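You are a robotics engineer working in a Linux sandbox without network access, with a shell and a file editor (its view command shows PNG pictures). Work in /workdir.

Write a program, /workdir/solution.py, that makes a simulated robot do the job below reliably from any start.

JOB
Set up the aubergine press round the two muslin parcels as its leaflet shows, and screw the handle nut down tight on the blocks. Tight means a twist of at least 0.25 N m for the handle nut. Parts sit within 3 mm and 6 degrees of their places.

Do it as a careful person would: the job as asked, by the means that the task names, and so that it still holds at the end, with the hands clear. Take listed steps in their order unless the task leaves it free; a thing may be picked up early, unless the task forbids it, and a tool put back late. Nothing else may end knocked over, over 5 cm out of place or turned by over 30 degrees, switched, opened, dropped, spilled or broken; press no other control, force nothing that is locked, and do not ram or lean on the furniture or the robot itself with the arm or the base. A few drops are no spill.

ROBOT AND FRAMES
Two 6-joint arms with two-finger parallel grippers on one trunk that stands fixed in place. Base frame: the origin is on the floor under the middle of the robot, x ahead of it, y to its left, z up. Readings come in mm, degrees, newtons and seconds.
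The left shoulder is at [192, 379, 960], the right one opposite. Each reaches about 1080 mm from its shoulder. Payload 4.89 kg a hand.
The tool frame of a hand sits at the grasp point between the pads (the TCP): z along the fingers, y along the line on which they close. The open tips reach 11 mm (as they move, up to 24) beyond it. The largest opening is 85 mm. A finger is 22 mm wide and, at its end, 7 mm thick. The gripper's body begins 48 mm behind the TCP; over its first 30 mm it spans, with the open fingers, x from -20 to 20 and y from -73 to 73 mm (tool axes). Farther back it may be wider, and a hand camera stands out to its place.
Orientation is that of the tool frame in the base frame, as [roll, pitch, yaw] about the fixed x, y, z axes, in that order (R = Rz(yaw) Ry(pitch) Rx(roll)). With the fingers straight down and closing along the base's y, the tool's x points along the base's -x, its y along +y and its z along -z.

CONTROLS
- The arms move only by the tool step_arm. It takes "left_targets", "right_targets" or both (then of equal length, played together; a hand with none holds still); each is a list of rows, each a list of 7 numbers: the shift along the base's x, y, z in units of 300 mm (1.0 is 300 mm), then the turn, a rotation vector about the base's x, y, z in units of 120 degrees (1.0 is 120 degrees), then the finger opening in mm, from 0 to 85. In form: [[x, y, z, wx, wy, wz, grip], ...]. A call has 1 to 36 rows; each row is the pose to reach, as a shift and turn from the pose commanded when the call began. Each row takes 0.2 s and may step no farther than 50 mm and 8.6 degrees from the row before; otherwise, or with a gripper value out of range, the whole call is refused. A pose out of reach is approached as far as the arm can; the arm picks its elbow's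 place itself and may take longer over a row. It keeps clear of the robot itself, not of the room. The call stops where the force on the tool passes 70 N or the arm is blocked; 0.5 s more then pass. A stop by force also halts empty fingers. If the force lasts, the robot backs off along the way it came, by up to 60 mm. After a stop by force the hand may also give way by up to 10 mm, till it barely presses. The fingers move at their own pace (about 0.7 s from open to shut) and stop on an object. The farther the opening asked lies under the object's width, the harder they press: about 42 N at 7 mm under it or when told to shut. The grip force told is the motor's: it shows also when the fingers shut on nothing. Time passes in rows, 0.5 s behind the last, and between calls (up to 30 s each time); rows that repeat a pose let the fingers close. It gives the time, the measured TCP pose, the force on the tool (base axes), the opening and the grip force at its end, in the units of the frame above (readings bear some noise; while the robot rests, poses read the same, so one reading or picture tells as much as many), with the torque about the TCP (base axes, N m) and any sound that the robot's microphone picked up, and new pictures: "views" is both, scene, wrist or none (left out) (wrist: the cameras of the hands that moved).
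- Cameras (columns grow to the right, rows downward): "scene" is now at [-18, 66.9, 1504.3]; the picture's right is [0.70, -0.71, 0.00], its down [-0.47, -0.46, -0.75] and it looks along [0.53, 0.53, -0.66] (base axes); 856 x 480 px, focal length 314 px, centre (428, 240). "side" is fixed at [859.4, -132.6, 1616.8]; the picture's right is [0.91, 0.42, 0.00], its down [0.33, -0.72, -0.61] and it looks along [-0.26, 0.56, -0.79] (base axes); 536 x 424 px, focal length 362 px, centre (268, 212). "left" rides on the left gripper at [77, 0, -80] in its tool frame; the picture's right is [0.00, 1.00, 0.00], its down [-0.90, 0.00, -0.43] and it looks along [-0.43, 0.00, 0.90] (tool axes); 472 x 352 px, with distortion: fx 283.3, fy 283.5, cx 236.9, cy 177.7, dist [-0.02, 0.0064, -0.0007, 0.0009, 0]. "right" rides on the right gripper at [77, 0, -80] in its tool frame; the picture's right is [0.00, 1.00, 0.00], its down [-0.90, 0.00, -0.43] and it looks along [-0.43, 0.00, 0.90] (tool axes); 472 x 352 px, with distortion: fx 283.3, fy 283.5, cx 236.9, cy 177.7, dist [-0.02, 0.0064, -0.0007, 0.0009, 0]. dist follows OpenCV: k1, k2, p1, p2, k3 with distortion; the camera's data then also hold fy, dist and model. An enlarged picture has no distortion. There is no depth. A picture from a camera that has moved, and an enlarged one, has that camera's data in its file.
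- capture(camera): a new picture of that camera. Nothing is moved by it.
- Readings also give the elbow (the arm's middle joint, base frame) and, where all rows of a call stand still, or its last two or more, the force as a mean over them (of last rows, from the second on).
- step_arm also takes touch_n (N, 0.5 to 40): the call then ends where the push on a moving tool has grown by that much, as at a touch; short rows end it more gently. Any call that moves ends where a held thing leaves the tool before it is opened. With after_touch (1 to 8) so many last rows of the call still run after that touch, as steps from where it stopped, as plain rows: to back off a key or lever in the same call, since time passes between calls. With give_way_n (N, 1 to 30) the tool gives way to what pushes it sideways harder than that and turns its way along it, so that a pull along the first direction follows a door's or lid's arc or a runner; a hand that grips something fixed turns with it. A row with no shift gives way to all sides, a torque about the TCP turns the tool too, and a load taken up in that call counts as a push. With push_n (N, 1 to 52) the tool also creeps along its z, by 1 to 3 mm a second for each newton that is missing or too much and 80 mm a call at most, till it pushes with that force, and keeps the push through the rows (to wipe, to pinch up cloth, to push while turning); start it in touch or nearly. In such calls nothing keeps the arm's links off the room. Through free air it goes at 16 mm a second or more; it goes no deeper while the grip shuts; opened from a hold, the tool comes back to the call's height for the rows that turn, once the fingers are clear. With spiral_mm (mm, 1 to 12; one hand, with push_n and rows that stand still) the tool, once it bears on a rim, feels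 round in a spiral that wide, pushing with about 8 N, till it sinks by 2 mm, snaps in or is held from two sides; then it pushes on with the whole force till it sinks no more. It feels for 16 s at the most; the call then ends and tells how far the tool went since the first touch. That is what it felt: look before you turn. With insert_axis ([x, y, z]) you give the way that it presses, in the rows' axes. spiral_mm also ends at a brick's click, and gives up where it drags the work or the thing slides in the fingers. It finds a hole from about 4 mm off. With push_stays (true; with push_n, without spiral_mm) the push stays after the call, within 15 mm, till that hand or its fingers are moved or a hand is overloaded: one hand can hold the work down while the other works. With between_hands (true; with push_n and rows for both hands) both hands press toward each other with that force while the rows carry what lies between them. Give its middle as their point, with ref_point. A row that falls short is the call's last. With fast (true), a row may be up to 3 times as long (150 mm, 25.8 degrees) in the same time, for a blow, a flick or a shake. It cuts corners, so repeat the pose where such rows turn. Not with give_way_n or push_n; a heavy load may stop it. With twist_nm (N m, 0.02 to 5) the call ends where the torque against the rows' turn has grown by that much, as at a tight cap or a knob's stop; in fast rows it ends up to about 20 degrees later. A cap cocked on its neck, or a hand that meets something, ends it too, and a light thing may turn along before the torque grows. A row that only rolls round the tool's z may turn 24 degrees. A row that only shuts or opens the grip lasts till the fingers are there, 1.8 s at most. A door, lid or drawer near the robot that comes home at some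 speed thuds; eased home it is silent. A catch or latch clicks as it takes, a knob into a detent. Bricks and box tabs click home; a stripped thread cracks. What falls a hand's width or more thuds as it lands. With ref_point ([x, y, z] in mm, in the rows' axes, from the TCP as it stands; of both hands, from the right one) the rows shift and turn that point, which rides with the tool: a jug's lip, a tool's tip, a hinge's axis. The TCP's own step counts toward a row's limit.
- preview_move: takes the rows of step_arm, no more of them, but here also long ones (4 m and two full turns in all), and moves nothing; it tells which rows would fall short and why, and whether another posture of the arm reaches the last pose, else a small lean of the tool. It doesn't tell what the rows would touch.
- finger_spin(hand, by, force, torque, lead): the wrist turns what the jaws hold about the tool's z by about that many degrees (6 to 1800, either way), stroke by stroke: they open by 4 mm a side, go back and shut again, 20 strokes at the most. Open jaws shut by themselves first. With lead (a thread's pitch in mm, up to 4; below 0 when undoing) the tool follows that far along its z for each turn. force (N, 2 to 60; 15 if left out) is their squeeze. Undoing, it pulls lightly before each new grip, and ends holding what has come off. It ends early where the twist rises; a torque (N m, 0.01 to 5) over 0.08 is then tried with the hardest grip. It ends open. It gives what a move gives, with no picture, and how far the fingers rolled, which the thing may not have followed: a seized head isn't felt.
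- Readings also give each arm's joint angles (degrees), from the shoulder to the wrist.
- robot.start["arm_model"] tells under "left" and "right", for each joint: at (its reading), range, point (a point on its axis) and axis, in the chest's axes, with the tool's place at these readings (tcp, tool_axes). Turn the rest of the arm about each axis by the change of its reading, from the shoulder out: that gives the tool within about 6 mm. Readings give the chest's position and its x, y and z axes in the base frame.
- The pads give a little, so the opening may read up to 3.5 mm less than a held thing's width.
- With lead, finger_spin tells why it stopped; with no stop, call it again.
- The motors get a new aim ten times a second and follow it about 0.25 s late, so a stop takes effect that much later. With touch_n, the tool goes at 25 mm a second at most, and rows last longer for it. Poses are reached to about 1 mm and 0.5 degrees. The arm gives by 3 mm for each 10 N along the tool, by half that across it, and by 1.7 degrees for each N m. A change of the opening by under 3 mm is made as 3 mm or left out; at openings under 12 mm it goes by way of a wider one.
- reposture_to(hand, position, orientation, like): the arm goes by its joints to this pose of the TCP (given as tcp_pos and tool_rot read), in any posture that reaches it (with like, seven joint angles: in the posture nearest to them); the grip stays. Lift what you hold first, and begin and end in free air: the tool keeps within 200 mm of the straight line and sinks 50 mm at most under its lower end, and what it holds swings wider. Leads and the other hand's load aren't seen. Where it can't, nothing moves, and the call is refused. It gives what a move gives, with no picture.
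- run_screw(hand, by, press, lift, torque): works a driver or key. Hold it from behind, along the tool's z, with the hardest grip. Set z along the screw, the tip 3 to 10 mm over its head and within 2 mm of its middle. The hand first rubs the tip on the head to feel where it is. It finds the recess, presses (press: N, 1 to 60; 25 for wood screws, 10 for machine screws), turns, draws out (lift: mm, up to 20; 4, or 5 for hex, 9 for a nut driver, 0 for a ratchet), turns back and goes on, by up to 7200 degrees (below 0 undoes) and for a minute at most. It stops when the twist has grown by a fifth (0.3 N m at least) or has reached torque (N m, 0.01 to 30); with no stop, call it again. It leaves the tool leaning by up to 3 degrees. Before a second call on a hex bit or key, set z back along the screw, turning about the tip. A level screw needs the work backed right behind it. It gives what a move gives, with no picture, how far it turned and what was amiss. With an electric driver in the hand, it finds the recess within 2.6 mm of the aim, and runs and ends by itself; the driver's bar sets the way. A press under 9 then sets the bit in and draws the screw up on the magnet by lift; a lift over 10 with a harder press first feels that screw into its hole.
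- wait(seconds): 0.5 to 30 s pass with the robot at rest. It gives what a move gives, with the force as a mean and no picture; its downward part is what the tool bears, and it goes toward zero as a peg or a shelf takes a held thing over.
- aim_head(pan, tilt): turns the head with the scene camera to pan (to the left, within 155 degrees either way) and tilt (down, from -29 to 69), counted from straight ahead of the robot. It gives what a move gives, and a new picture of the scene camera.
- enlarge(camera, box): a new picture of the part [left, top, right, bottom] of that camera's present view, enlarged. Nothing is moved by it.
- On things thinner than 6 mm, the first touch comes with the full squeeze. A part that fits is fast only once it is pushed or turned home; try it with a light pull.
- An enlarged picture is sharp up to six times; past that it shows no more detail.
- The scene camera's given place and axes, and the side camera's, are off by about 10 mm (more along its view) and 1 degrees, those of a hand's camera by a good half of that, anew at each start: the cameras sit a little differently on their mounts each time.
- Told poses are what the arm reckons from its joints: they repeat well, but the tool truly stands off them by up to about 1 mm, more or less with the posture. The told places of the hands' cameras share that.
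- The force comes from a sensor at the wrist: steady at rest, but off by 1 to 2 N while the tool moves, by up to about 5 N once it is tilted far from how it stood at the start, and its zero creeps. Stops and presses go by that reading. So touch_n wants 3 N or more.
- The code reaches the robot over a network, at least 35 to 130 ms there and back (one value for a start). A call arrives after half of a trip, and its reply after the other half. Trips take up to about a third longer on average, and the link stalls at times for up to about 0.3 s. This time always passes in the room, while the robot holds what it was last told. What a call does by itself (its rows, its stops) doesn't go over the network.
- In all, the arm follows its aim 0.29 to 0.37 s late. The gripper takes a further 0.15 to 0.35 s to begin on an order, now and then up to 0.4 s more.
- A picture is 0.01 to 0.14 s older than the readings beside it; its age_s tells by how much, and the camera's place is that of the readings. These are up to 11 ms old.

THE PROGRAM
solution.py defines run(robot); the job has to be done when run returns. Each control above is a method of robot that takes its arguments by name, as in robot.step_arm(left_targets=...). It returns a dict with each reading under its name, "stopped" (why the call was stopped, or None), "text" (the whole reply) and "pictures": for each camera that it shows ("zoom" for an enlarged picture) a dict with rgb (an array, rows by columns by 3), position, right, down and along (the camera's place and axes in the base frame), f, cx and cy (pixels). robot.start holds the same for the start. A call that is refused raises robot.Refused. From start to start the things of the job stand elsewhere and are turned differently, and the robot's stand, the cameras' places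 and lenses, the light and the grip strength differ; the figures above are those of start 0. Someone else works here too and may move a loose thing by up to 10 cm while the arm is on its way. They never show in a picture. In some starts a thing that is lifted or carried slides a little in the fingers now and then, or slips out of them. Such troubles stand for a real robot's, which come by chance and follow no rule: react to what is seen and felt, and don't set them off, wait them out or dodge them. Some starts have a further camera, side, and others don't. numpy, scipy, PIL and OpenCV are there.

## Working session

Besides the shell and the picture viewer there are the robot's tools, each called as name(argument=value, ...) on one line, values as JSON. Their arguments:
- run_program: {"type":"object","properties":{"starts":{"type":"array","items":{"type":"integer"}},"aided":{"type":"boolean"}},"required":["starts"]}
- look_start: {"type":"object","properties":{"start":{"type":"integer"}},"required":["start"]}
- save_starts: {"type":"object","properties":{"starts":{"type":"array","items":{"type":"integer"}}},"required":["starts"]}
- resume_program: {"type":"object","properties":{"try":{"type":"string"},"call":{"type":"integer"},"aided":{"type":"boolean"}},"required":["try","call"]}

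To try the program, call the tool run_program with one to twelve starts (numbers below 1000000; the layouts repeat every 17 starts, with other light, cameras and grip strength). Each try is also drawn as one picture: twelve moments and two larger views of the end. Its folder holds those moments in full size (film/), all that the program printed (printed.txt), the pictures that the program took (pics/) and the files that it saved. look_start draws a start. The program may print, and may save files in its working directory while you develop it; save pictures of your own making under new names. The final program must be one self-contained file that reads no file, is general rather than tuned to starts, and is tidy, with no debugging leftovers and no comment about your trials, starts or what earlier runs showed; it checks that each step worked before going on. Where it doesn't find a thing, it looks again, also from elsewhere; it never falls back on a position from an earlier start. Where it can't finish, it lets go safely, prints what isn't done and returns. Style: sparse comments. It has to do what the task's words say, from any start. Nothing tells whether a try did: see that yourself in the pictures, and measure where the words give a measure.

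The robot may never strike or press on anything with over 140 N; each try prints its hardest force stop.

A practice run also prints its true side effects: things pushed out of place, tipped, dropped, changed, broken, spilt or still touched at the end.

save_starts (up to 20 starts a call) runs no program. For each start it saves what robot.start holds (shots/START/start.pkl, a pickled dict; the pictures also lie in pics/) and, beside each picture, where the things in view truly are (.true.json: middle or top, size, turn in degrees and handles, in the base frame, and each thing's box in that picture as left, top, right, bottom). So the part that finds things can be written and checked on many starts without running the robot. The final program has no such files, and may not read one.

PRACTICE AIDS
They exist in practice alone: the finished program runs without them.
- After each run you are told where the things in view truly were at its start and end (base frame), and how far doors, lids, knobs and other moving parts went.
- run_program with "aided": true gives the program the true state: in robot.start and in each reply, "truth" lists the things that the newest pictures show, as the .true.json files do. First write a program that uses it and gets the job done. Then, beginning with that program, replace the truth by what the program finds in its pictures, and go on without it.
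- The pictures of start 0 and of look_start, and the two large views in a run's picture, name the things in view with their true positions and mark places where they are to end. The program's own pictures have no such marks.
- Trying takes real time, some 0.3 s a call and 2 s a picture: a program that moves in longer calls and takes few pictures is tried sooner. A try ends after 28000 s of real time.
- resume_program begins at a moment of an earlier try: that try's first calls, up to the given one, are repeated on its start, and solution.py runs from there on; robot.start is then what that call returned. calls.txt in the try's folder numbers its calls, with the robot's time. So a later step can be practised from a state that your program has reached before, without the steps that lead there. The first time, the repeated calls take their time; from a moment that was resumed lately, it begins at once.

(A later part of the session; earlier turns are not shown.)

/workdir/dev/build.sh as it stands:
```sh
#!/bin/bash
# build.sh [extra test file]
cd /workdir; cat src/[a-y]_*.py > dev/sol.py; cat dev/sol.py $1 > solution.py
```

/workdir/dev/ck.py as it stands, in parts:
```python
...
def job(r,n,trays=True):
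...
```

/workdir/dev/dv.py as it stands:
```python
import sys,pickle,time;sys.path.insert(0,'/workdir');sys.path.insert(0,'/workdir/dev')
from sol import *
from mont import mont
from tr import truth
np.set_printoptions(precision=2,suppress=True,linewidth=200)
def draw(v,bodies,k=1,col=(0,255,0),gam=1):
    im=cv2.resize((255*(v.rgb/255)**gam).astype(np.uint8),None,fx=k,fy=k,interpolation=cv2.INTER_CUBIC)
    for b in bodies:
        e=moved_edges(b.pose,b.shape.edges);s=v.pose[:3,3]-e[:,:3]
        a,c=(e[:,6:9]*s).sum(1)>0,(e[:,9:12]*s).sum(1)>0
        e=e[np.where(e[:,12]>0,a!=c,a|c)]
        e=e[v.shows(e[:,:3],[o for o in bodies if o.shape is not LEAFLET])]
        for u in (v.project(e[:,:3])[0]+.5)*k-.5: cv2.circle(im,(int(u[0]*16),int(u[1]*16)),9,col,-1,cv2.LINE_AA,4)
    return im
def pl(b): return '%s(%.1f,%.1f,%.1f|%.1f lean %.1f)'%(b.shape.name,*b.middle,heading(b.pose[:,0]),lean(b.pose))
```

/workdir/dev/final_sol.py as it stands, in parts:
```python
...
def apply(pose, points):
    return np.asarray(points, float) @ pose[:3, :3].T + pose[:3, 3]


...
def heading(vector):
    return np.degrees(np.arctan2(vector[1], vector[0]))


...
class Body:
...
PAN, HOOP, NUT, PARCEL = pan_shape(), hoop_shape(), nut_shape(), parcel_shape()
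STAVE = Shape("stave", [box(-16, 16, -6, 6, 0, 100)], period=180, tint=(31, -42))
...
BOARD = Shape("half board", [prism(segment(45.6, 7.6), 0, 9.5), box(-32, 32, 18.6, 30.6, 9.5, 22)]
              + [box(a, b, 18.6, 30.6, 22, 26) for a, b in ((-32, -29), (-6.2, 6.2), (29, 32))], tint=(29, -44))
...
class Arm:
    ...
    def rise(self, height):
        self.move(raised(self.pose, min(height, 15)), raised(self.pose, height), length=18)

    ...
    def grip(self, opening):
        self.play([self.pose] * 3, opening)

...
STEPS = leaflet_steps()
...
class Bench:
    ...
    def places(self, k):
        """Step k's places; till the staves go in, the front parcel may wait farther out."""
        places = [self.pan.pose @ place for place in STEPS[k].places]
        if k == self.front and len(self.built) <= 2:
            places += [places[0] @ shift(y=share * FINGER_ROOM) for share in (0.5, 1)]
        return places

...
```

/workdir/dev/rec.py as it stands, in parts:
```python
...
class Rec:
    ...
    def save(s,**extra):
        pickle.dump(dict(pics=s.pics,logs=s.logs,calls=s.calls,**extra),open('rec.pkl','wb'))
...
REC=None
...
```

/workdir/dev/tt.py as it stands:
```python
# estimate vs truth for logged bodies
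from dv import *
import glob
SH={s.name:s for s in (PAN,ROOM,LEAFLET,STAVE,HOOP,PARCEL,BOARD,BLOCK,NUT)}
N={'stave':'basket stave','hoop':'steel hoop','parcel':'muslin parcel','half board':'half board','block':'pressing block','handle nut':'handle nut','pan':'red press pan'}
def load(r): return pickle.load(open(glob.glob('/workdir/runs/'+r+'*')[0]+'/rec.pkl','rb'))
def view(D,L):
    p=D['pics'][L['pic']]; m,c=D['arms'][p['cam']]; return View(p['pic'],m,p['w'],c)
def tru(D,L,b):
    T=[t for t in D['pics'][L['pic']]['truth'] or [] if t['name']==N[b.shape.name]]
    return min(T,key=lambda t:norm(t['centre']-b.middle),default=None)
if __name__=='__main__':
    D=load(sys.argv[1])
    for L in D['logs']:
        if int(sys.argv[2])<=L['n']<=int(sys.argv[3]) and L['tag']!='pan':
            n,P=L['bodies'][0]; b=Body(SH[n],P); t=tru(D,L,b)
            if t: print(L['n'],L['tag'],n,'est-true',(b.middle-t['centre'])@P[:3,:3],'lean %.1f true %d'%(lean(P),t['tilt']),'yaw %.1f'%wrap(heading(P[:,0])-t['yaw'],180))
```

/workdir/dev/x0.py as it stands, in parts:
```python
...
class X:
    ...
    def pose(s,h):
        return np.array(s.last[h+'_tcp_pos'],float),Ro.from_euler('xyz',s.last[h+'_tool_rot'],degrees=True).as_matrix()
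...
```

```bash
cd /workdir/dev; grep -n "log" ../solution.py; cat mp.py; cat ../runs/045_start78/printed.txt; ls ../runs/045_start78/pics | sed -n 180,260p | tr '\n' ' '
```

```text
368:        return 100 * np.log(rgb[..., ::2] / rgb[..., 1:2])
721:        score = (np.tanh(4 * np.log(ratios)) * framed).sum((0, 2)) / np.maximum(framed.sum((0, 2)), inner.shape[1])
import sys,glob,os
from PIL import Image,ImageDraw
r,a,b=sys.argv[1],int(sys.argv[2]),int(sys.argv[3]); st=int(sys.argv[4]) if len(sys.argv)>4 else 1
F=sorted((int(os.path.basename(f).split('_')[0]),f) for f in glob.glob(f'/workdir/runs/{r}/pics/*.png'))
F=[x for x in F if a<=x[0]<=b][::st][:30]
W,H,n=260,194,6
im=Image.new('RGB',(W*n,H*((len(F)+n-1)//n)))
for i,(k,f) in enumerate(F):
    t=Image.open(f).convert('RGB').resize((W,H)); ImageDraw.Draw(t).text((3,3),os.path.basename(f)[:-4],fill=(255,255,0)); im.paste(t,(i%n*W,i//n*H))
im.save('/workdir/m0.png')
Not done: 2 x half board not set; 2 x block not set; 1 x handle nut not set; the nut isn't tight.
245_zoom.png 248_zoom.json 248_zoom.png 250_zoom.json 250_zoom.png 253_zoom.json 253_zoom.png 256_zoom.json 256_zoom.png 258_zoom.json 258_zoom.png 262_zoom.json 262_zoom.png 264_zoom.json 264_zoom.png 266_zoom.json 266_zoom.png 269_zoom.json 269_zoom.png 271_zoom.json 271_zoom.png 273_zoom.json 273_zoom.png 276_zoom.json 276_zoom.png 285_right.json 285_right.png 287_right.json 287_right.png 289_right.json 289_right.png 291_zoom.json 291_zoom.png 294_zoom.json 294_zoom.png 296_zoom.json 296_zoom.png 298_zoom.json 298_zoom.png 300_zoom.json 300_zoom.png 302_zoom.json 302_zoom.png 306_zoom.json 306_zoom.png 308_zoom.json 308_zoom.png 316_right.json 316_right.png 318_right.json 318_right.png 320_right.json 320_right.png 323_zoom.json 323_zoom.png 325_zoom.json 325_zoom.png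 327_zoom.json 327_zoom.png 329_right.json 329_right.png 331_right.json 331_right.png 333_right.json 333_right.png 335_zoom.json 335_zoom.png 338_zoom.json 338_zoom.png 340_zoom.json 340_zoom.png 344_zoom.json 344_zoom.png 346_zoom.json 346_zoom.png 349_zoom.json 349_zoom.png 353_zoom.json 353_zoom.png 361_zoom.json 361_zoom.png 
```

```bash
cd /workdir; cat src/c_search.py
```

```text
# ---------------------------------------------------------------- finding things

def ground(centre, half, step, z):
    axis = np.arange(-half, half + step / 2, step)
    x, y = np.meshgrid(axis + centre[0], axis + centre[1])
    return np.dstack([x, y, np.full_like(x, z)])


def overlay(image, points, weights, step):
    """For each cell of a grid, the weighted sum of the image at the points round it."""
    cells = np.round(points[:, :2] / step).astype(int)
    half = abs(cells).max()
    kernel = np.zeros((2 * half + 1, 2 * half + 1), np.float32)
    np.add.at(kernel, (cells[:, 1] + half, cells[:, 0] + half), weights)
    return cv2.filter2D(image.astype(np.float32), -1, kernel, borderType=cv2.BORDER_CONSTANT)


def edge_field(views, grid, step):
    """The direction of the pictures' edges on a level grid, as complex numbers of twice their angle."""
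    total, count = 0, 0
    for view in views:
        tone = sample(view.tone, view.project(grid)[0])
        square = ((cv2.Sobel(tone, -1, 0, 1) - 1j * cv2.Sobel(tone, -1, 1, 0)) ** 2).sum(-1) / (8 * step) ** 2
        framed = view.frames(grid)
        total, count = total + framed * square / (abs(square) + 2), count + framed
    return gaussian_filter(total / np.maximum(count, 1), 0.7)


def from_above(shape, rest):
    """The edges and the top face that a shape shows from straight above."""
    eye = 3000 * UP
    edges = moved_edges(rest, shape.edges)
    edges = edges[facing(edges, eye)[0] & ~shape.hides(apply(inv(rest), edges[:, :3]), apply(inv(rest), eye))]
    heights = np.arange(0.5, min(Body(shape, rest).heights[1], 110), 2.0)
    cells = np.stack([ground((0, 0), 90, 3, z).reshape(-1, 3) for z in heights], 1)
    inside = Body(shape, rest).distance(cells.reshape(-1, 3)).reshape(cells.shape[:2]) < -0.2
    tops = np.c_[cells[:, 0, :2], (inside * heights).max(1)]
    return edges, tops[inside.any(1)]


def search(shape, views, centre, half, floor=TRAY, rest=np.eye(4), count=4, step=1.5):
    """The likeliest poses of a shape that rests on a level floor, by its outline and colour."""
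    edges, face = from_above(shape, rest)
    levels = np.round(edges[:, 2] / 6)
    fields = {k: edge_field(views, ground(centre, half, step, floor + edges[levels == k, 2].mean()), step)
              for k in np.unique(levels) if (levels == k).mean() > 0.08}
    grid = ground(centre, half, step, floor + np.median(face[:, 2]))
    colour = sum(v.matches(grid, shape.tint) for v in views) / np.maximum(sum(v.frames(grid) for v in views), 1)
    yaws = np.arange(0, shape.period, min(9.0, 240 / shape.radius))
    scores = []
    for yaw in yaws:
        turned = moved_edges(turn(z=yaw), edges)
        along = (turned[:, 3] + 1j * turned[:, 4]) ** 2 / len(edges)
        lines = sum(overlay(part(field), turned[levels == k], part(along[levels == k]), step)
                    for k, field in fields.items() for part in (np.real, np.imag))
        scores.append(lines * overlay(colour, apply(turn(z=yaw), face), 1 / len(face), step))
    best, which = np.max(scores, 0), np.argmax(scores, 0)
    peaks = np.argwhere((best == maximum_filter(best, 9)) & (best > 0.06))
    peaks = sorted(map(tuple, peaks), key=lambda cell: -best[cell])[:count]
    return [Body(shape, at(*grid[cell][:2], floor, yaws[which[cell]]) @ rest) for cell in peaks]


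def tumble(shape, views, centre, half, others):
    """The likeliest poses of a shape that lies anyhow, by a random search that narrows down."""
    random = np.random.default_rng()
    grid = np.stack([ground(centre, half + shape.radius / 2, 5, z) for z in np.arange(TABLE, TABLE + 175, 5)], 2)
    cells = grid.reshape(-1, 3)
    free = np.pad(np.ones(np.subtract(grid.shape[:3], (2, 2, 1)), bool), ((1, 1), (1, 1), (0, 1))).ravel()
    free &= np.min([body.distance(cells) for body in others], axis=0) > -3
    shown = [view.shows(cells, others) for view in views]
    tinted = sum(seen * view.matches(grid.reshape(len(grid), -1, 3), shape.tint).ravel()
                 for view, seen in zip(views, shown))
    free &= sum(view.frames(cells) for view in views) > 1
    tinted = free * (tinted / np.maximum(sum(shown), 2)) ** 2 + 1e-9
    edges = shape.edges[::len(shape.edges) // 250 + 1]

    def cell(points):
        index = np.round((points - cells[0]) / 5).astype(int)
        return np.ravel_multi_index(np.moveaxis(index[..., [1, 0, 2]], -1, 0), grid.shape[:3], mode="clip")

    def placed(poses, points):
        return points @ poses[:, :3, :3].transpose(0, 2, 1) + poses[:, None, :3, 3]

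    def colour(poses):
        inside = placed(poses, shape.core)
        above = inside[..., 2].min(1) > TABLE - 2
        return np.sqrt(tinted[cell(inside)]).mean(1) * free[cell(inside)].mean(1) ** 3 * above

    def outlines(poses, fields):
        points, ends, hits, total = placed(poses, edges[:, :3]), placed(poses, edges[:, :3] + edges[:, 3:6]), 0, 0
        for view, seen, field in zip(views, shown, fields):
            sight = placed(inv(poses), view.pose[None, :3, 3]) - edges[:, :3]
            a, b = (sight * edges[:, 6:9]).sum(-1) > 0, (sight * edges[:, 9:12]).sum(-1) > 0
            visible = np.where(edges[:, 12] > 0, a != b, a | b) & seen[cell(points)]
            pixels = view.project(points)[0]
            along = np.exp(-2j * np.angle((view.project(ends)[0] - pixels) @ (1, 1j)))
            hits += (visible * (sample(field, pixels) @ (1, 1j) * along).real).sum(1)
            total += visible.sum(1)
        return hits / (total + 0.3 * total.mean() + 1)

    def about_middle(places, turns):
        poses = np.tile(np.eye(4), (len(places), 1, 1))
        poses[:, :3, :3], poses[:, :3, 3] = turns.as_matrix(), places + shape.middle - turns.apply(shape.middle)
        return poses

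    def best(poses, merits, count):
        """The best poses, but not too many from any one place."""
        places, taken, chosen = placed(poses, shape.middle[None])[:, 0, :2] // 40, Counter(), []
        for k in np.argsort(-merits):
            taken[tuple(places[k])] += 1
            if taken[tuple(places[k])] <= count / 8:
                chosen.append(k)
            if len(chosen) == count:
                break
        return poses[chosen]

    places = cells[random.choice(len(cells), 150000, p=tinted / tinted.sum())]
    turns = Rotation.from_quat(random.normal(size=(len(places), 4)))
    places = places - turns.apply(random.choice(shape.core, len(places)) - shape.middle)
    poses = about_middle(places - shape.middle, turns)
    poses = best(poses, np.concatenate([colour(part) for part in np.split(poses, 10)]), 12000)
    blurs = [0.7 * view.f / norm(view.pose[:3, 3] - np.r_[centre[:2], TABLE]) for view in views]
    rounds = (600, 1, 4), (400, 15, 4), (250, 20, 3), (150, 30, 2.5), (80, 40, 2), (40, 60, 1.4), (24, 80, 1)
    for count, brood, step in rounds:
        fields = [gaussian_filter(view.lines, step * blur) for view, blur in zip(views, blurs)]
        fields = [np.dstack([field.real, field.imag]).astype(np.float32) for field in fields]
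        steps = (random.normal(size=(len(poses), brood, 6)) * step * (np.arange(brood) > 0)[:, None]).reshape(-1, 6)
        moves = about_middle(0.7 * steps[:, :3], Rotation.from_rotvec(0.025 * steps[:, 3:]))
        tries = np.repeat(poses, brood, 0) @ moves
        merits = np.concatenate([colour(part) * outlines(part, fields) for part in np.array_split(tries, 6)])
        merits = merits.reshape(-1, brood)
        poses = best(tries[np.arange(len(poses)) * brood + merits.argmax(1)], merits.max(1), count)
    return [Body(shape, pose) for pose in poses]


def likeness(body, views, others=()):
    """From 0 to 1: how well a body's edges and colour agree with the views."""
    place = shift(*body.middle[:2], body.heights[0])
    face = apply(place, from_above(body.shape, inv(place) @ body.pose)[1])
    shown = [face[view.shows(face, others)] for view in views]
    colour = sum(view.matches(points, body.shape.tint).sum() for view, points in zip(views, shown) if len(points))
    return colour / max(sum(map(len, shown)), 1) * support(body, views, others)


def turn_right_side_up(parcel, views):
    """Turns a parcel's model over if the purple underside shows where it has the top."""
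    face, purple = np.c_[0.6 * segment(43.2, 7.6, 9.7) + (0, 10), np.zeros(19)], 0.0
    for view, (height, side) in product(views, ((0, -1), (51.9, 1))):
        points = apply(parcel.pose, face + height * UP)
        sight = view.pose[:3, 3] - points[0]
        if side * sight @ parcel.pose[:3, 2] > 0:
            purple += (np.median((view.chroma(points) - view.cast).sum(1)) - 9) * sight @ parcel.pose[:3, 2]
    if purple > 0:
        parcel.pose = parcel.pose @ shift(z=51.9) @ turn(y=180)


def bare_table(points, views, bodies=()):
    """For each point, how many views show bare table there and how many something else."""
    shown = np.array([v.shows(points, bodies) for v in views])
    plain = np.array([norm(v.chroma(points) - v.cast, axis=1) < 20 for v in views])
    return (shown & plain).sum(0), (shown & ~plain).sum(0)


def settle(body, views, others=()):
    """Puts a body down on the table or on a tray, whichever lies round it."""
    low = body.heights[0]
    grid = ground(body.middle, body.shape.radius + 8, 3, low + 1).reshape(-1, 3)
    table, tray = bare_table(grid[abs(body.distance(grid) - 5) < 2.5], views, [body, *others])
    body.pose = raised(body.pose, (TABLE if table.sum() > 0.8 * tray.sum() else TRAY) - low)


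def colours(view, points):
    """Hue, saturation and value at the points' places in the view; all zero outside it."""
    pixels, _ = view.project(points)
    hsv = cv2.cvtColor(sample(view.rgb, pixels).reshape(-1, 1, 3) / 255, cv2.COLOR_RGB2HSV)
    inside = ((pixels >= 0) & (pixels <= view.size - 1)).all(-1)
    hue, saturation, value = np.moveaxis(hsv.reshape(points.shape) * inside[..., None], -1, 0)
    return wrap(hue), saturation, value


def is_red(view, points):
    hue, saturation, _ = colours(view, points)
    return (abs(hue + 5) < 15) & (saturation > 0.22)


def spot_pan(view, centre, half):
    """The middle of the best red disc of the pan's size, or None."""
    step = max(1.5, half / 250)
    grid = ground(centre, half, step, TABLE + PLATFORM)
    radius = norm(ground((0, 0), 110, step, 0), axis=2)
    disc, ring = radius < 86, (radius > 88) & (radius < 110)
    kernel = (disc / disc.sum() - ring / ring.sum()).astype(np.float32)
    score = cv2.filter2D(is_red(view, grid).astype(np.float32), -1, kernel, borderType=cv2.BORDER_CONSTANT)
    return grid.reshape(-1, 3)[score.argmax(), :2] if score.max() > 0.5 else None


def spot_outline(views, shade, rim, frames, offsets):
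    """The pose, in one of the frames and at one of the offsets, with a brighter shade inside a rim than outside it."""
    images, offsets = [shade(view.rgb + 5) for view in views], offsets.reshape(-1, 1, 3)
    best, found = 0.45, None
    for frame in frames:
        inner, outer = (apply(frame, offsets + rim(margin)) for margin in (-8, 8))
        ratios = [sample(image, view.project(inner)[0]) / sample(image, view.project(outer)[0])
                  for view, image in zip(views, images)]
        framed = np.array([view.frames(inner) for view in views])
        score = (np.tanh(4 * np.log(ratios)) * framed).sum((0, 2)) / np.maximum(framed.sum((0, 2)), inner.shape[1])
        if score.max() > best:
            best, found = score.max(), frame @ shift(*offsets[score.argmax(), 0])
    return found


def spot_table(view, pan):
    """The table is bluer than what lies before it and beside it."""
    def rim(margin):
        points = [(x, -FRONT - 5 - 3 * margin, 0) for x in np.linspace(-600, 600, 20)]
        return points + [(side * (HALF_WIDTH + 2 * margin), y, 0) for side in (-1, 1) for y in range(-150, 300, 50)]
    frames = [at(*pan, TABLE, heading(pan) - 90 + yaw) for yaw in range(-42, 43, 2)]
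    return spot_outline([view], lambda rgb: rgb[..., 2] / rgb[..., 0], rim, frames, ground((0, 0), 180, 5, 0))


def spot_leaflet(views, table):
    """The leaflet is a pale sheet that leans back on the table's far half."""
    def rim(margin):
        points = [(x, -margin) for x in np.linspace(-195, 195, 14)]
        points += [(side * (210 + margin), s) for side in (-1, 1) for s in np.linspace(20, 280, 7)]
        return [(x, 0.5 * s, 0.866 * s) for x, s in points]
    frames = [table @ turn(z=yaw) for yaw in range(-16, 17)]
    return spot_outline(views, lambda rgb: rgb[..., 0], rim, frames, ground((0, 240), 120, 3, 0))


def spot_tray(shape, views, near, others):
    """A tray is browner than the table round it."""
    a, b, _ = shape.corners.max(0)

    def rim(margin):
        return ([(x, side * (b + margin / 2), 8) for side in (-1, 1) for x in np.linspace(20 - a, a - 20, 8)]
                + [(side * (a + margin / 2), y, 8) for side in (-1, 1) for y in np.linspace(20 - b, b - 20, 8)])
    frames = [near @ turn(z=yaw) for yaw in range(-20, 21, 2)]
    pose = spot_outline(views, lambda rgb: rgb[..., 0] / rgb[..., 2], rim, frames, ground((0, 0), 112, 4, 0))
    if pose is None:
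        return None
    tray = Body(shape, pose)
    fit(tray, views, on_level(tray), others, (5, 4, 3, 2, 1.5))
    return tray if support(tray, views, others) > 0.45 else None


def sight_pan(view, near):
    """The pan as a camera that may sit askew has it, but for eighths of a turn; None if it isn't there."""
    centre = spot_pan(view, near, 190)
    if centre is None:
        return None
    tries = [pan for z in (-12, -6, 0, 6, 12) for pan in search(PAN, [view], centre, 120, TABLE + z, count=1)]
    for pan in tries:
        fit(pan, [view], np.diag([5, 5, 8, 1, 1, 2]), windows=(2, 1.5, 1, 0.8))
    pan = max(tries, key=lambda p: support(p, [view]), default=None)
    return pan if pan and support(pan, [view]) > 0.72 else None


def turn_to_spout(sightings):
    """Turns the sighted pans by eighths to the yaw that has red at the spout's place and a rib across."""
    first = heading(sightings[0][1].pose[:, 0])
    merit = np.zeros(8)
    for view, pan in sightings:
        pan.pose = pan.pose @ turn(z=45 * round(wrap(first - heading(pan.pose[:, 0])) / 45))
        for k in range(8):
            turned = Body(PAN, pan.pose @ turn(z=45 * k))
            merit[k] += is_red(view, apply(turned.pose, SPOUT)).mean() + 8 * support(turned, [view])
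    for _, pan in sightings:
        pan.pose = pan.pose @ turn(z=45 * merit.argmax())


def solve_mount(sightings):
    """The hand camera's mount and the pan's pose from several sightings; None if they disagree."""
    turn_to_spout(sightings)
    terms = []
    for view, pan in sightings:
        fit(pan, [view], np.diag([2, 2, 2, 0.5, 0.5, 1]), windows=(1, 0.8))
        spread = inv(normal_equations(view, pan, (), 0.8)[0]) + np.diag([0.25, 0.25, 0.25, 0.08, 0.08, 0.08]) ** 2
        terms.append((view.told, inv(view.pose) @ pan.pose, np.linalg.cholesky(inv(spread)).T))

    def errors(x):
        pose = inv(at(x[6], x[7], TABLE, x[8]))
        return np.concatenate([w @ untwist(pose @ told @ twist(x[:6]) @ seen) for told, seen, w in terms]
                              + [x[:6] / [6, 6, 6, 0.6, 0.6, 0.6]])

    x = np.r_[np.zeros(6), pan.pose[:2, 3], heading(pan.pose[:, 0])]
    x = least_squares(errors, least_squares(errors, x).x, loss="cauchy", f_scale=2).x
    if abs(errors(x)).max() > 8:
        return None
    return twist(x[:6]), at(x[6], x[7], TABLE, x[8])


def table_colour(sightings):
    ring = np.vstack([prism(arc(radius), 0, 0) for radius in (100, 110, 120)])
    return np.median(np.vstack([v.chroma(apply(p.pose, ring))[v.shows(apply(p.pose, ring), [p])]
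                                for v, p in sightings]), axis=0)
```

```bash
cd /workdir/dev; python3 mp.py 045_start78 262 340
```

```text
(no output)
```

View /workdir/m0.png

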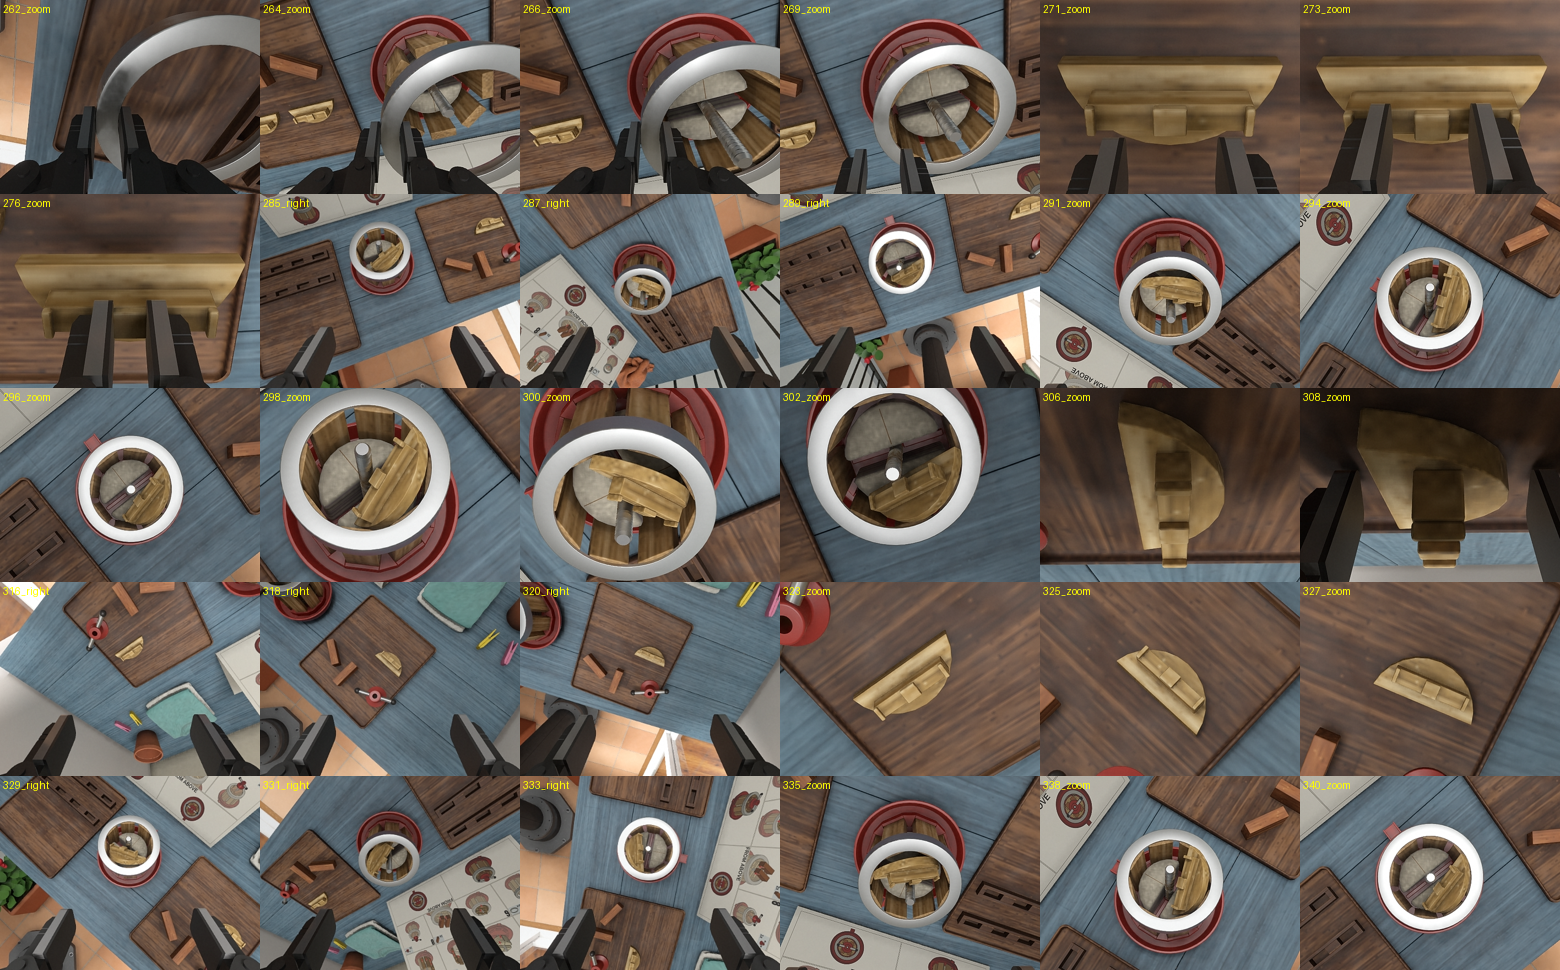

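```bash
cd /workdir; python3 -c "
from PIL import Image
ims=[Image.open(f'runs/045_start78/pics/{k}_zoom.png').convert('RGB') for k in (298,300,302)]
print([i.size for i in ims])
W,H=ims[0].size
im=Image.new('RGB',(W*3,H))
for i,t in enumerate(ims): im.paste(t,(i*W,0))
im.thumbnail((1800,900)); im.save('m0.png')"; cat runs/045_start78/pics/298_zoom.json; cat dev/ck.py; cat dev/res.sh; cat dev/hook_drop.py; cat dev/lg.sh
```

```text
[(472, 351), (472, 351), (472, 351)]
{"position": [705.9, -33.9, 1171.9], "right": [-0.6444, -0.7647, -0.0031], "down": [-0.7539, 0.6358, -0.1654], "along": [0.1285, -0.1043, -0.9862], "f": 783.3, "cx": 229.8, "cy": 336.0, "age_s": 0.026}# offline job from a checkpoint
from tt import *
import sol
sol.log=lambda *a,**k:None
class Fake:
    Refused=Exception
def job(r,n,trays=True):
    f=sorted(f for f in glob.glob(f'/workdir/runs/{r}/ck*.pkl') if int(f[-8:-4])<=n)[-1]; D=pickle.load(open(f,'rb'))
    R=Fake(); R.start=D['start']; J=Job(R); u=lambda t:Body(SH[t[0]],t[1])
    J.pan=u(D['pan']); J.fixtures=[u(b) for b in D['fixtures']]; J.loose=[u(b) for b in D['loose']]; J.built={k:u(b) for k,b in D['built'].items()}; J.__dict__.update(D['st']); J.homes=[u(b) for b in D.get('homes') or [t for t in D['loose'] if t[0]!='stave']]
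    for a,t in zip(J.arms,D['arms']): a.mount,a.cast,a.calibrated,a.opening=t
    A={a.name:a for a in J.arms}; J.views=[View(p,A[c].mount,w,A[c].cast) for p,c,w in D['views']]
    J.trays={TRAYS[k]:Body(TRAYS[k],p) for k,p in D.get('trays',{}).items()}
    if J.views and not J.trays and trays: J.find_trays(J.views)
    for a,o in zip(J.arms,J.arms[::-1]): o.neighbour=[Body(PARKED_ARM,J.parking(a))]
    return J
#!/bin/bash
# res.sh RUN CALL [hook]: build a solution that resumes from a checkpoint
cd /workdir/dev; (cat rec.py $3; echo "RESUME='/workdir/runs/$1/ck$(printf %04d $2).pkl'") > t_all.py; ./build.sh dev/t_all.py; ls /workdir/runs/$1/ck$(printf %04d $2).pkl

# practice only: lets parts fall to exercise the recovery
_travel=Arm.travel
RND=None; DROPPED=Counter()
def travel(self,target,obstacles,opening=None):
    global RND
    RND=RND or np.random.default_rng(int(abs(REC.start['left_tcp_pos'][0])*10+REC.start['pictures']['scene']['f']*100)+SEED)
    sh=self.load and self.load.shape
    if sh and DROPPED[sh]<QUOTA.get(sh,0) and RND.random()<CHANCE.get(sh,.6):
        DROPPED[sh]+=1
        poses=[self.pose]
        for t in self.route(target,obstacles): poses+=self.between(poses[-1],t)
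        poses+=poses[-1:]*5; i=int(RND.uniform(0,1)*(len(poses)-5)); o=self.opening
        self.play(poses[:max(i-1,1)]); self.play(poses[max(i-1,1):i+5],min(85,self.width+8)); self.grip(o)
        log('DROP',sh.name,i,len(poses)-5,self.held)
        raise Trouble('forced drop')
    _travel(self,target,obstacles,opening)
Arm.travel=travel
SEED=1
QUOTA={PARCEL:1,STAVE:2,HOOP:1,BOARD:1,BLOCK:1,NUT:1}
CHANCE={STAVE:.25,PARCEL:.3}
#!/bin/bash
# lg.sh RUN [from] [to] [extra pattern]
awk -v a=${2:-0} -v b=${3:-99999} '$1>=a && $1<=b' /workdir/runs/$1/log.txt | grep -E "TROUBLE|DROP|draw|SLID|examine|gone|WRONG|review|RELAY|JUDGE${4:+|$4}" | sed -E 's/ lean / L/g; s/\.[0-9]([,|])/\1/g; s/ +/ /g' | cut -c1-150
```

View /workdir/m0.png

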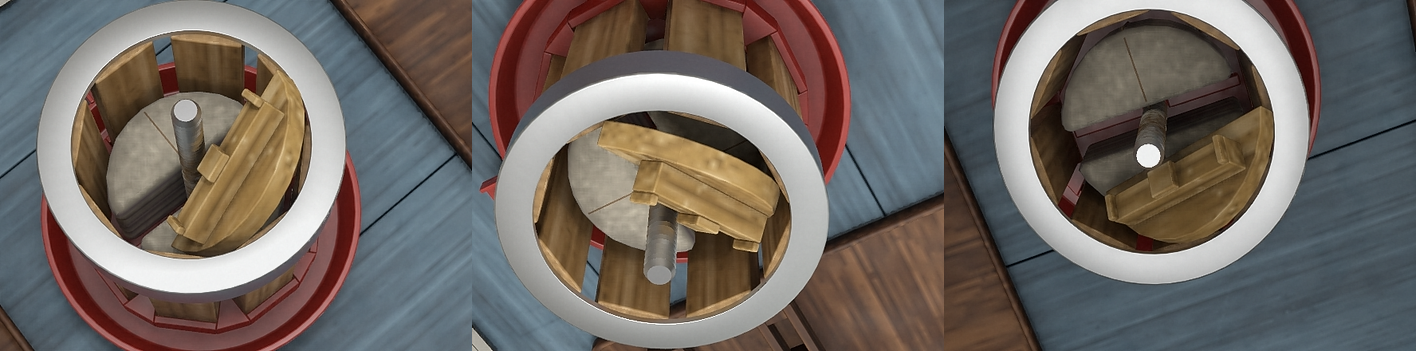

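```bash
cd /workdir/dev; awk '$1>=140 && $1<=185' ../runs/046_start78/log.txt | cut -c1-190; cat tt.py; cat > o1.py <<'E'
from ck import *
J=job('046_start78',160)
print(J.frame[:3,3],heading(J.frame[:,0]))
I=inv(J.frame)
print('pan',apply(I,J.pan.middle))
for b in J.loose: print(b.shape.name,apply(I,b.middle).round())
for t in J.trays.values(): print('tray',apply(I,t.middle).round())
R=pickle.load(open('/workdir/runs/046_start78/rec.pkl','rb'))
for n,k,kw,o in R['calls']:
    if 150<=n<=163:
        if k=='step_arm':
            key=[x for x in kw if x.endswith('targets')][0]; h=key.split('_')[0]
            print(n,k,h,len(kw[key]),apply(I,o[h+'_tcp_pos']).round(),np.round(o[h+'_tool_rot']),o[h+'_gripper_width'],o['stopped'],o['time'])
            if n==160: print(np.array(kw[key]).round(2)); print(o['text'])
        else: print(n,k)
print(apply(I,(643,-28,8)))
E
python3 o1.py
```

```text
 140  321s down [ 0.03  0.16  0.24  0.03 -0.2   0.06] [ 2.2  0.6 -0.8] None
 141  321s look stave(910.6,51.3,795.0|88.2 lean 0.0) [-0.09  2.14 -0.  ] 0.81
 142  323s grip 11.90 27.40 [ 2.4  0.6 -0.5]
 144  324s hold [ 4.23  0.45  0.5   0.03 -2.84  0.06] 0.91 11.90 [-0.  3.] 0.66 0.51 SLID
 146  332s hold [-0.05 -0.2   0.   -0.06  0.02 -0.06] 0.93 11.90 [-0.  0.] 0.78 0.78
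 146  332s pan [-0.04 -0.19  0.2 ] 0.88
 147  337s set [-1.18  0.07 -1.15  0.43  0.02  0.1 ] [-0.3 -0.1 -0.4] [-0.02 -0.17 -0.03] stopped in row 22 (left 
 148  337s pan [ 0.02  0.09 -0.06] 0.87
 148  337s seat [ 0.35 -0.13  0.  ] 0.42 height 1.65 0.76
 151  341s pan [0.   0.08 0.14] 0.87
 151  341s   other 2 [ 0.76  0.1  -0.  ] 1.17 0.85
 151  341s   other 3 [ 0.85  0.51 -0.02] 0.37 0.60
 151  341s   other 4 [ 1.25  0.8  -0.04] 0.64 0.99
 151  341s   other 5 [ 1.1   0.55 -0.02] 0.61 0.92
 151  341s placed 6 [ 1.32 -0.68  0.01] 0.37 0.96
 151  341s === ck 7
 151  341s plan 7 stave(733.0,49.0,795.0|157.4 lean 0.0) right 0.00 12 28 0.83 direct
 154  351s look stave(733.9,48.0,795.0|155.8 lean 0.0) [ 0.83 -1.04 -0.  ] 0.97
 155  355s down [-0.28  0.03 -0.16 -0.1  -0.3   0.07] [-0.8 -0.2  0. ] None
 156  355s look stave(734.4,48.2,795.0|155.9 lean 0.0) [ 0.52  0.23 -0.  ] 0.99
 157  357s grip 11.90 28.50 [-0.7 -0.3  0.3]
 159  358s hold [-0.06  0.06 -0.   -0.01  0.03  0.03] 0.83 11.90 [-0.  0.] 0.74 0.74
 160  362s   STOP stopped in row 12 (right hand): the held thing left the tool; the commanded pose is now the measured one
 160  362s   SOUND heard: thud
 160  362s TROUBLE the right arm didn't arrive (stopped in row 12 (right hand): the held thing left the tool; the commanded pose is now the measured one)
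 161  364s   SOUND heard: thud, thud, thud
 163  366s === ck 7
 169  376s tray [-0.39 -0.46 -0.14] 0.96
 169  376s find_pan pan(831.6,-107.0,812.5|87.5 lean 0.0) 0.84
 175  389s pan [0.03 0.16 0.04] 0.71
 175  389s review 7 8
 181  422s tray [1.21 0.48 0.02] 0.95
 181  422s find_pan pan(831.3,-107.0,812.5|87.7 lean 0.0) 0.88
# estimate vs truth for logged bodies
from dv import *
import glob
SH={s.name:s for s in (PAN,ROOM,LEAFLET,STAVE,HOOP,PARCEL,BOARD,BLOCK,NUT)}
N={'stave':'basket stave','hoop':'steel hoop','parcel':'muslin parcel','half board':'half board','block':'pressing block','handle nut':'handle nut','pan':'red press pan'}
def load(r): return pickle.load(open(glob.glob('/workdir/runs/'+r+'*')[0]+'/rec.pkl','rb'))
def view(D,L):
    p=D['pics'][L['pic']]; m,c=D['arms'][p['cam']]; return View(p['pic'],m,p['w'],c)
def tru(D,L,b):
    T=[t for t in D['pics'][L['pic']]['truth'] or [] if t['name']==N[b.shape.name]]
    return min(T,key=lambda t:norm(t['centre']-b.middle),default=None)
if __name__=='__main__':
    D=load(sys.argv[1])
    for L in D['logs']:
        if int(sys.argv[2])<=L['n']<=int(sys.argv[3]) and L['tag']!='pan':
            n,P=L['bodies'][0]; b=Body(SH[n],P); t=tru(D,L,b)
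            if t: print(L['n'],L['tag'],n,'est-true',(b.middle-t['centre'])@P[:3,:3],'lean %.1f true %d'%(lean(P),t['tilt']),'yaw %.1f'%wrap(heading(P[:,0])-t['yaw'],180))
[ 790.07 -110.46  740.  ] -89.25319461272534
pan [-4.88 40.4  72.51]
stave [-160.    1.   55.]
stave [-160.  -55.   55.]
stave [-216.   79.   55.]
hoop [-262.  -55.   15.]
half board [210.  46.  18.]
half board [327.  37.  18.]
block [187. -45.  17.]
block [253. -69.  17.]
handle nut [355. -64.  23.]
tray [-259.   13.    9.]
tray [267.   6.   5.]
150 step_arm left 5 [ 49.  29. 173.] [-180.   33.  178.] 18.0 None 340.8
151 enlarge
152 step_arm left 22 [-533. -253.  340.] [-180.    0.  180.] 18.0 None 346.7
153 step_arm right 19 [-160.  -55.  150.] [-180.   -0.  157.] 28.1 None 351.3
154 enlarge
155 step_arm right 14 [-159.  -54.  106.] [180.   0. 156.] 28.1 None 354.9
156 enlarge
157 step_arm right 3 [-159.  -54.  106.] [180.   0. 156.] 11.9 None 356.7
158 step_arm right 5 [-159.  -54.  166.] [180.   0. 156.] 11.9 None 358.4
159 enlarge
160 step_arm right 32 [-27. -95. 246.] [ 180.    0. -152.] 3.5 stopped in row 12 (right hand): the held thing left the tool; the commanded pose is now the measured one 362.5
[[-0.02 -0.03  0.03 -0.    0.    0.06  4.  ]
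 [-0.05 -0.07  0.06  0.    0.    0.12  4.  ]
 [-0.07 -0.1   0.09  0.    0.    0.19  4.  ]
 [-0.1  -0.14  0.12  0.    0.    0.25  4.  ]
 [-0.12 -0.17  0.15  0.    0.    0.31  4.  ]
 [-0.14 -0.21  0.18  0.    0.    0.37  4.  ]
 [-0.17 -0.24  0.21  0.    0.    0.43  4.  ]
 [-0.19 -0.28  0.24  0.    0.    0.49  4.  ]
 [-0.21 -0.31  0.27  0.    0.    0.56  4.  ]
 [-0.17 -0.38  0.27  0.    0.    0.49  4.  ]
 [-0.13 -0.44  0.27  0.    0.    0.43  4.  ]
 [-0.09 -0.5   0.26  0.    0.    0.37  4.  ]
 [-0.05 -0.56  0.26  0.    0.    0.31  4.  ]
 [-0.01 -0.63  0.26  0.    0.    0.25  4.  ]
 [ 0.03 -0.69  0.26  0.    0.    0.19  4.  ]
 [ 0.08 -0.75  0.25  0.    0.    0.12  4.  ]
 [ 0.12 -0.82  0.25 -0.    0.    0.06  4.  ]
 [ 0.16 -0.88  0.25 -0.   -0.    0.    4.  ]
 [ 0.27 -0.85  0.21 -0.   -0.    0.    4.  ]
 [ 0.38 -0.83  0.17 -0.   -0.    0.    4.  ]
 [ 0.49 -0.8   0.14 -0.   -0.    0.    4.  ]
 [ 0.48 -0.79  0.12 -0.    0.    0.06  4.  ]
 [ 0.48 -0.78  0.1   0.    0.    0.12  4.  ]
 [ 0.47 -0.76  0.09  0.    0.    0.19  4.  ]
 [ 0.47 -0.75  0.07  0.    0.    0.25  4.  ]
 [ 0.46 -0.73  0.06  0.    0.    0.31  4.  ]
 [ 0.46 -0.72  0.04  0.    0.    0.37  4.  ]
 [ 0.45 -0.7   0.03  0.    0.    0.43  4.  ]
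 [ 0.45 -0.69  0.01  0.    0.    0.49  4.  ]
 [ 0.44 -0.67 -0.01  0.    0.    0.56  4.  ]
 [ 0.44 -0.67 -0.01  0.    0.    0.56  4.  ]
 [ 0.44 -0.67 -0.01  0.    0.    0.56  4.  ]]
time: 362.5
left_tcp_pos: [530.0, 419.1, 1079.9]
left_tool_rot: [-179.9, 0.3, 179.9]
left_force: [-0.2, -0.3, -0.4]
left_torque: [0.03, -0.03, 0.01]
left_gripper_width: 18.0
left_gripper_force: 0.0
left_joint angles: [-16.5, -5.1, 0.0, 104.2, 99.3, 89.9, -16.6]
left_elbow: [25.9, 402.8, 1382.8]
right_tcp_pos: [694.8, -84.4, 985.5]
right_tool_rot: [179.9, 0.4, -152.3]
right_force: [-0.1, 0.6, -0.7]
right_torque: [-0.11, 0.01, 0.01]
right_gripper_width: 3.5
right_gripper_force: 0.0
right_joint angles: [17.0, 31.7, 0.0, 72.3, 104.4, 89.8, -10.6]
right_elbow: [271.0, -348.0, 1322.1]
right joints allow a turn about the tool's z of: [180.0, -160.0]
chest position: [0.0, 0.1, 959.8]
chest axes: [[1.0, 0.0, 0.0], [0.0, 1.0, 0.0], [0.0, 0.0, 1.0]]
head pan, tilt: [-13.2, 34.6]
heard: thud
stopped in row 12 (right hand): the held thing left the tool; the commanded pose is now the measured one
161 wait
162 step_arm left 3 [-533. -253.  340.] [-180.    0.  180.] 28.1 None 365.0
163 wait
[ -84.37 -145.98 -732.  ]
```

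```bash
cd /workdir/dev; cat > hook_78.py <<'E'

_restore=restore
def restore(robot,path):
    J=_restore(robot,path)
    REC.n=270
    for k in range(2,11):
        J.built[k]=Body(STEPS[k].shape,J.pan.pose@STEPS[k].places[0])
    boards=[b for b in J.loose if b.shape is BOARD]
    first=min(boards,key=lambda b:norm(b.middle-J.pan.middle))
    J.loose=[b for b in J.loose if b.shape not in (STAVE,HOOP) and b is not first]
    J.doubts=[J.pan.middle]
    for a in J.arms: a.opening=min(85,a.width)
    a=J.arms[1]; a.grip(30); a.rise(40)
    return J
CAP=420
E
./res.sh 046_start78 151 hook_78.py; sed -n 262,272p ../runs/045_start78/calls.txt
```

```text
/workdir/runs/046_start78/ck0151.pkl
262 575.2 s step_arm
263 575.3 s enlarge
264 610.8 s step_arm
265 614.5 s step_arm
266 614.5 s enlarge
267 618.4 s step_arm
268 618.4 s enlarge
269 620.2 s step_arm
270 621.2 s wait
271 622.9 s step_arm
272 624.0 s wait
```

resume_program(try="045_start78", call=270, aided=true)

```text
start 78: the program ran to its end; ended at 956 s after 103 calls; force stops 0; side effects: press board2 is still touched; picture: runs/047_start78/film.png
truly, at the start (base frame, mm): red press pan middle [832.0, -106.0, 813.0], turned 88.0 degrees; basket stave middle [734.0, 49.0, 795.0], turned 156.0 degrees; basket stave middle [813.0, 250.0, 795.0], turned -21.0 degrees; basket stave middle [789.0, 49.0, 795.0], turned 106.0 degrees; basket stave middle [841.0, 56.0, 795.0], turned -92.0 degrees; basket stave middle [918.0, 234.0, 795.0], turned -92.0 degrees; basket stave middle [766.0, 257.0, 795.0], turned 14.0 degrees; basket stave middle [866.0, 106.0, 795.0], turned 74.0 degrees; basket stave middle [911.0, 54.0, 795.0], turned -92.0 degrees; steel hoop middle [732.0, 151.0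, 754.0], turned -92.0 degrees; muslin parcel middle [919.0, -305.0, 771.0], turned -111.0 degrees; half board middle [839.0, -320.0, 758.0], turned -94.0 degrees; pressing block middle [748.0, -298.0, 757.0], turned -35.0 degrees; muslin parcel middle [901.0, -440.0, 771.0], turned -94.0 degrees; half board middle [832.0, -436.0, 758.0], turned -94.0 degrees; pressing block middle [725.0, -364.0, 757.0], turned 85.0 degrees
truly, at the end (base frame, mm): red press pan middle [832.0, -106.0, 813.0], turned 88.0 degrees; basket stave middle [859.0, -146.0, 802.0], turned -138.0 degrees; basket stave middle [825.0, -52.0, 802.0], turned -2.0 degrees; basket stave middle [877.0, -108.0, 802.0], turned 88.0 degrees; basket stave middle [786.0, -67.0, 802.0], turned 42.0 degrees; basket stave middle [862.0, -69.0, 802.0], turned -48.0 degrees; basket stave middle [769.0, -103.0, 802.0], turned -93.0 degrees; basket stave middle [783.0, -142.0, 802.0], turned 133.0 degrees; basket stave middle [820.0, -160.0, 802.0], turned -3.0 degrees; steel hoop middle [823.0, -106.0, 846.0], turned -31.0 degrees; muslin parcel middle [797.0, -105.0, 792.0], turned 88.0 degrees; half board middle [799.0, -110.0, 857.0], turned 104.0 degrees; pressing block middle [748.0, -298.0, 757.0], turned -35.0 degrees; muslin parcel middle [848.0, -107.0, 792.0], turned -92.0 degrees; half board middle [767.0, 89.0, 758.0], turned 0.0 degrees; pressing block middle [725.0, -364.0, 757.0], turned 85.0 degrees

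    ~~~~~~~~~~~~~~^^^^^^^^^^^
  File "solution.py", line 2240, in put_aside
    self.set_down(arm, goals[5 * tries % len(goals)], tries % 2 == 1)
    ~~~~~~~~~~~~~^^^^^^^^^^^^^^^^^^^^^^^^^^^^^^^^^^^^^^^^^^^^^^^^^^^^
  File "solution.py", line 2005, in set_down
    body = self.let_go(arm)
  File "solution.py", line 1991, in let_go
    arm.grip(arm.width + RELEASE)
    ~~~~~~~~^^^^^^^^^^^^^^^^^^^^^
  File "solution.py", line 930, in grip
    self.play([self.pose] * 3, opening)
    ~~~~~~~~~^^^^^^^^^^^^^^^^^^^^^^^^^^
  File "solution.py", line 895, in play
    self.read(self.robot.step_arm(**{self.name + "_targets": rows}, **options))
              ~~~~~~~~~~~~~~~~~~~^^^^^^^^^^^^^^^^^^^^^^^^^^^^^^^^^^^^^^^^^^^^^
  File "solution.py", line 2333, in g
    if _time.time()-s.t0>CAP: raise TimeoutError('dev cap')
                              ^^^^^^^^^^^^^^^^^^^^^^^^^^^^^
TimeoutError: dev cap
```

```bash
cd /workdir/dev; cut -c1-190 ../runs/047_start78/log.txt | head -70; ls ../runs/047_start78 | head -60
```

```text
 272  626s === ck 11
 278  638s tray [ 0.69 -0.43 -0.15] 0.94
 278  638s find_pan pan(831.0,-107.1,812.5|88.2 lean 0.0) 0.79
 284  651s pan [-0.26 -0.13  0.26] 0.71
 284  651s review 11 4
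 290  673s examine half board(798.9,-110.9,857.3|105.0 lean 49.3) 0.87 half board(799.1,-110.8,857.3|104.8 lean 48.9) 0.88 0.37
 290  673s found half board(799.1,-110.8,857.3|104.7 lean 49.3) 1.04
 290  673s === ck 11
 290  673s rescue half board(831.5,-436.5,758.0|-93.6 lean 0.0) 1.00 right 36.00 38 53 PASS False [703.55 127.41 847.02] 33.00 12 [ 637.86 -124.25  740.  ]
 293  712s look half board(831.7,-435.9,758.0|-93.7 lean 0.0) [0.22 0.54 0.  ] 0.96
 294  716s down [-2.11  0.25 -3.86 -0.07 -0.2   0.05] [-2.2 -3.3  4. ] stopped in row 15 (right
 295  716s look half board(831.6,-436.1,758.0|-93.8 lean 0.0) [-0.13 -0.17  0.  ] 0.90
 296  717s TROUBLE the half board isn't where it was
 301  724s === ck 11
 307  735s tray [-0.16  0.86 -0.11] 0.80
 313  752s examine half board(831.5,-436.4,758.0|-93.7 lean 0.0) 0.84 half board(831.4,-436.4,757.5|-93.7 lean 0.9) 0.85 0.68
 313  752s found half board(831.4,-436.4,757.7|-93.7 lean 0.0) 2.30
 313  752s === ck 11
 319  769s tray [ 0.32 -0.53  0.07] 0.96
 319  769s find_pan pan(831.1,-107.0,812.5|87.6 lean 0.0) 0.76
 325  783s pan [-0.3   0.11  0.32] 0.73
 325  783s   in press half board(798.9,-111.0,857.2|105.1 lean 49.2) 0.37 [ 2.73 -5.02 26.69] 49.74
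 325  783s review 11 5
 325  783s === ck 11
 325  783s rescue half board(831.4,-436.4,757.7|-93.7 lean 0.0) 1.00 right 36.00 38 53 PASS False [703.55 127.41 847.02] 33.00 12 [677.6  -87.22 740.  ]
 328  821s look half board(831.7,-436.3,757.7|-93.8 lean 0.0) [0.22 0.17 0.  ] 0.96
 329  825s down [-0.16 -0.09 -0.74 -0.09 -0.1  -0.13] [-1.1 -2.9  7. ] None
 330  825s look half board(831.5,-436.4,757.7|-93.9 lean 0.0) [-0.13 -0.11  0.  ] 0.83
 331  828s grip 38.30 38.90 [-4.6 -0.4 10.9]
 333  830s hold [-0.01  0.17  0.01  0.   -0.02  0.  ] 0.92 38.30 [-0.  0.] 0.82 0.82
 337  846s hold [-0.01 -0.11  0.05  0.01 -0.04 -0.01] 0.95 38.30 [-0.  0.] 0.85 0.85
 340  852s pass [-0.26 -0.35 -0.31 -0.05  0.02  0.02] 11.90 [ 1.1  0.2 -0.1] None
 345  863s hold [-0.03  0.62  0.06 -0.    0.02  0.  ] 0.83 11.90 [-0.  0.] 0.77 0.79
 346  868s set_down [-0.5  -0.09  0.15  0.12  0.09  0.03] [ 2.7 -0.7  0.8] stopped in row 21 (left 
 348  872s === ck 11
 355  886s tray [0.03 0.04 0.09] 0.94
 355  886s find_pan pan(831.0,-107.1,812.5|88.1 lean 0.0) 0.78
 361  899s pan [-0.01 -0.21  0.1 ] 0.73
 361  899s   in press half board(798.8,-110.9,857.3|105.0 lean 49.3) 0.38 [ 2.44 -4.9  26.8 ] 49.72
 361  899s review 11 5
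 361  899s === ck 11
 361  899s rescue half board(651.1,-87.7,753.0|90.0 lean 0.0) 1.00 left 0.00 64 79
 364  939s look half board(651.4,-86.4,753.0|89.9 lean 0.0) [0.28 1.29 0.  ] 0.90
 365  943s down [-0.74 -0.04  1.4  -0.1   0.2   0.15] [ 0.2 -0.5  1.4] None
 366  943s look half board(651.8,-86.6,753.0|90.0 lean 0.0) [ 0.44 -0.16  0.  ] 0.82
 367  945s grip 64.10 38.90 [ 1.4 -0.8  0.2]
 369  946s hold [ 0.2   0.13 -0.06 -0.02 -0.   -0.01] 0.83 64.10 [-0.  0.] 0.79 0.79
 371  951s hold [ 0.08  0.01  0.01  0.01 -0.    0.01] 0.69 64.10 [-0.07  0.  ] 0.72 0.71
 372  956s set_down [ 0.75  0.07  0.33 -0.11 -0.2   0.23] [ 0.5 -1.   1.2] stopped in row 20 (left 
calls.txt
ck0272.pkl
ck0290.pkl
ck0301.pkl
ck0313.pkl
ck0325.pkl
ck0348.pkl
ck0361.pkl
film
film.png
log.txt
pics
printed.txt
rec.pkl
solution.py
v0278_find_pan.jpg
v0284_pan.jpg
v0284_review.jpg
v0290_examine.jpg
v0293_look.jpg
v0295_look.jpg
v0313_examine.jpg
v0319_find_pan.jpg
v0325_pan.jpg
v0325_review.jpg
v0328_look.jpg
v0330_look.jpg
v0333_hold.jpg
v0337_hold.jpg
v0340_pass.jpg
v0345_hold.jpg
v0355_find_pan.jpg
v0361_pan.jpg
v0361_review.jpg
v0364_look.jpg
v0366_look.jpg
v0369_hold.jpg
v0371_hold.jpg
```

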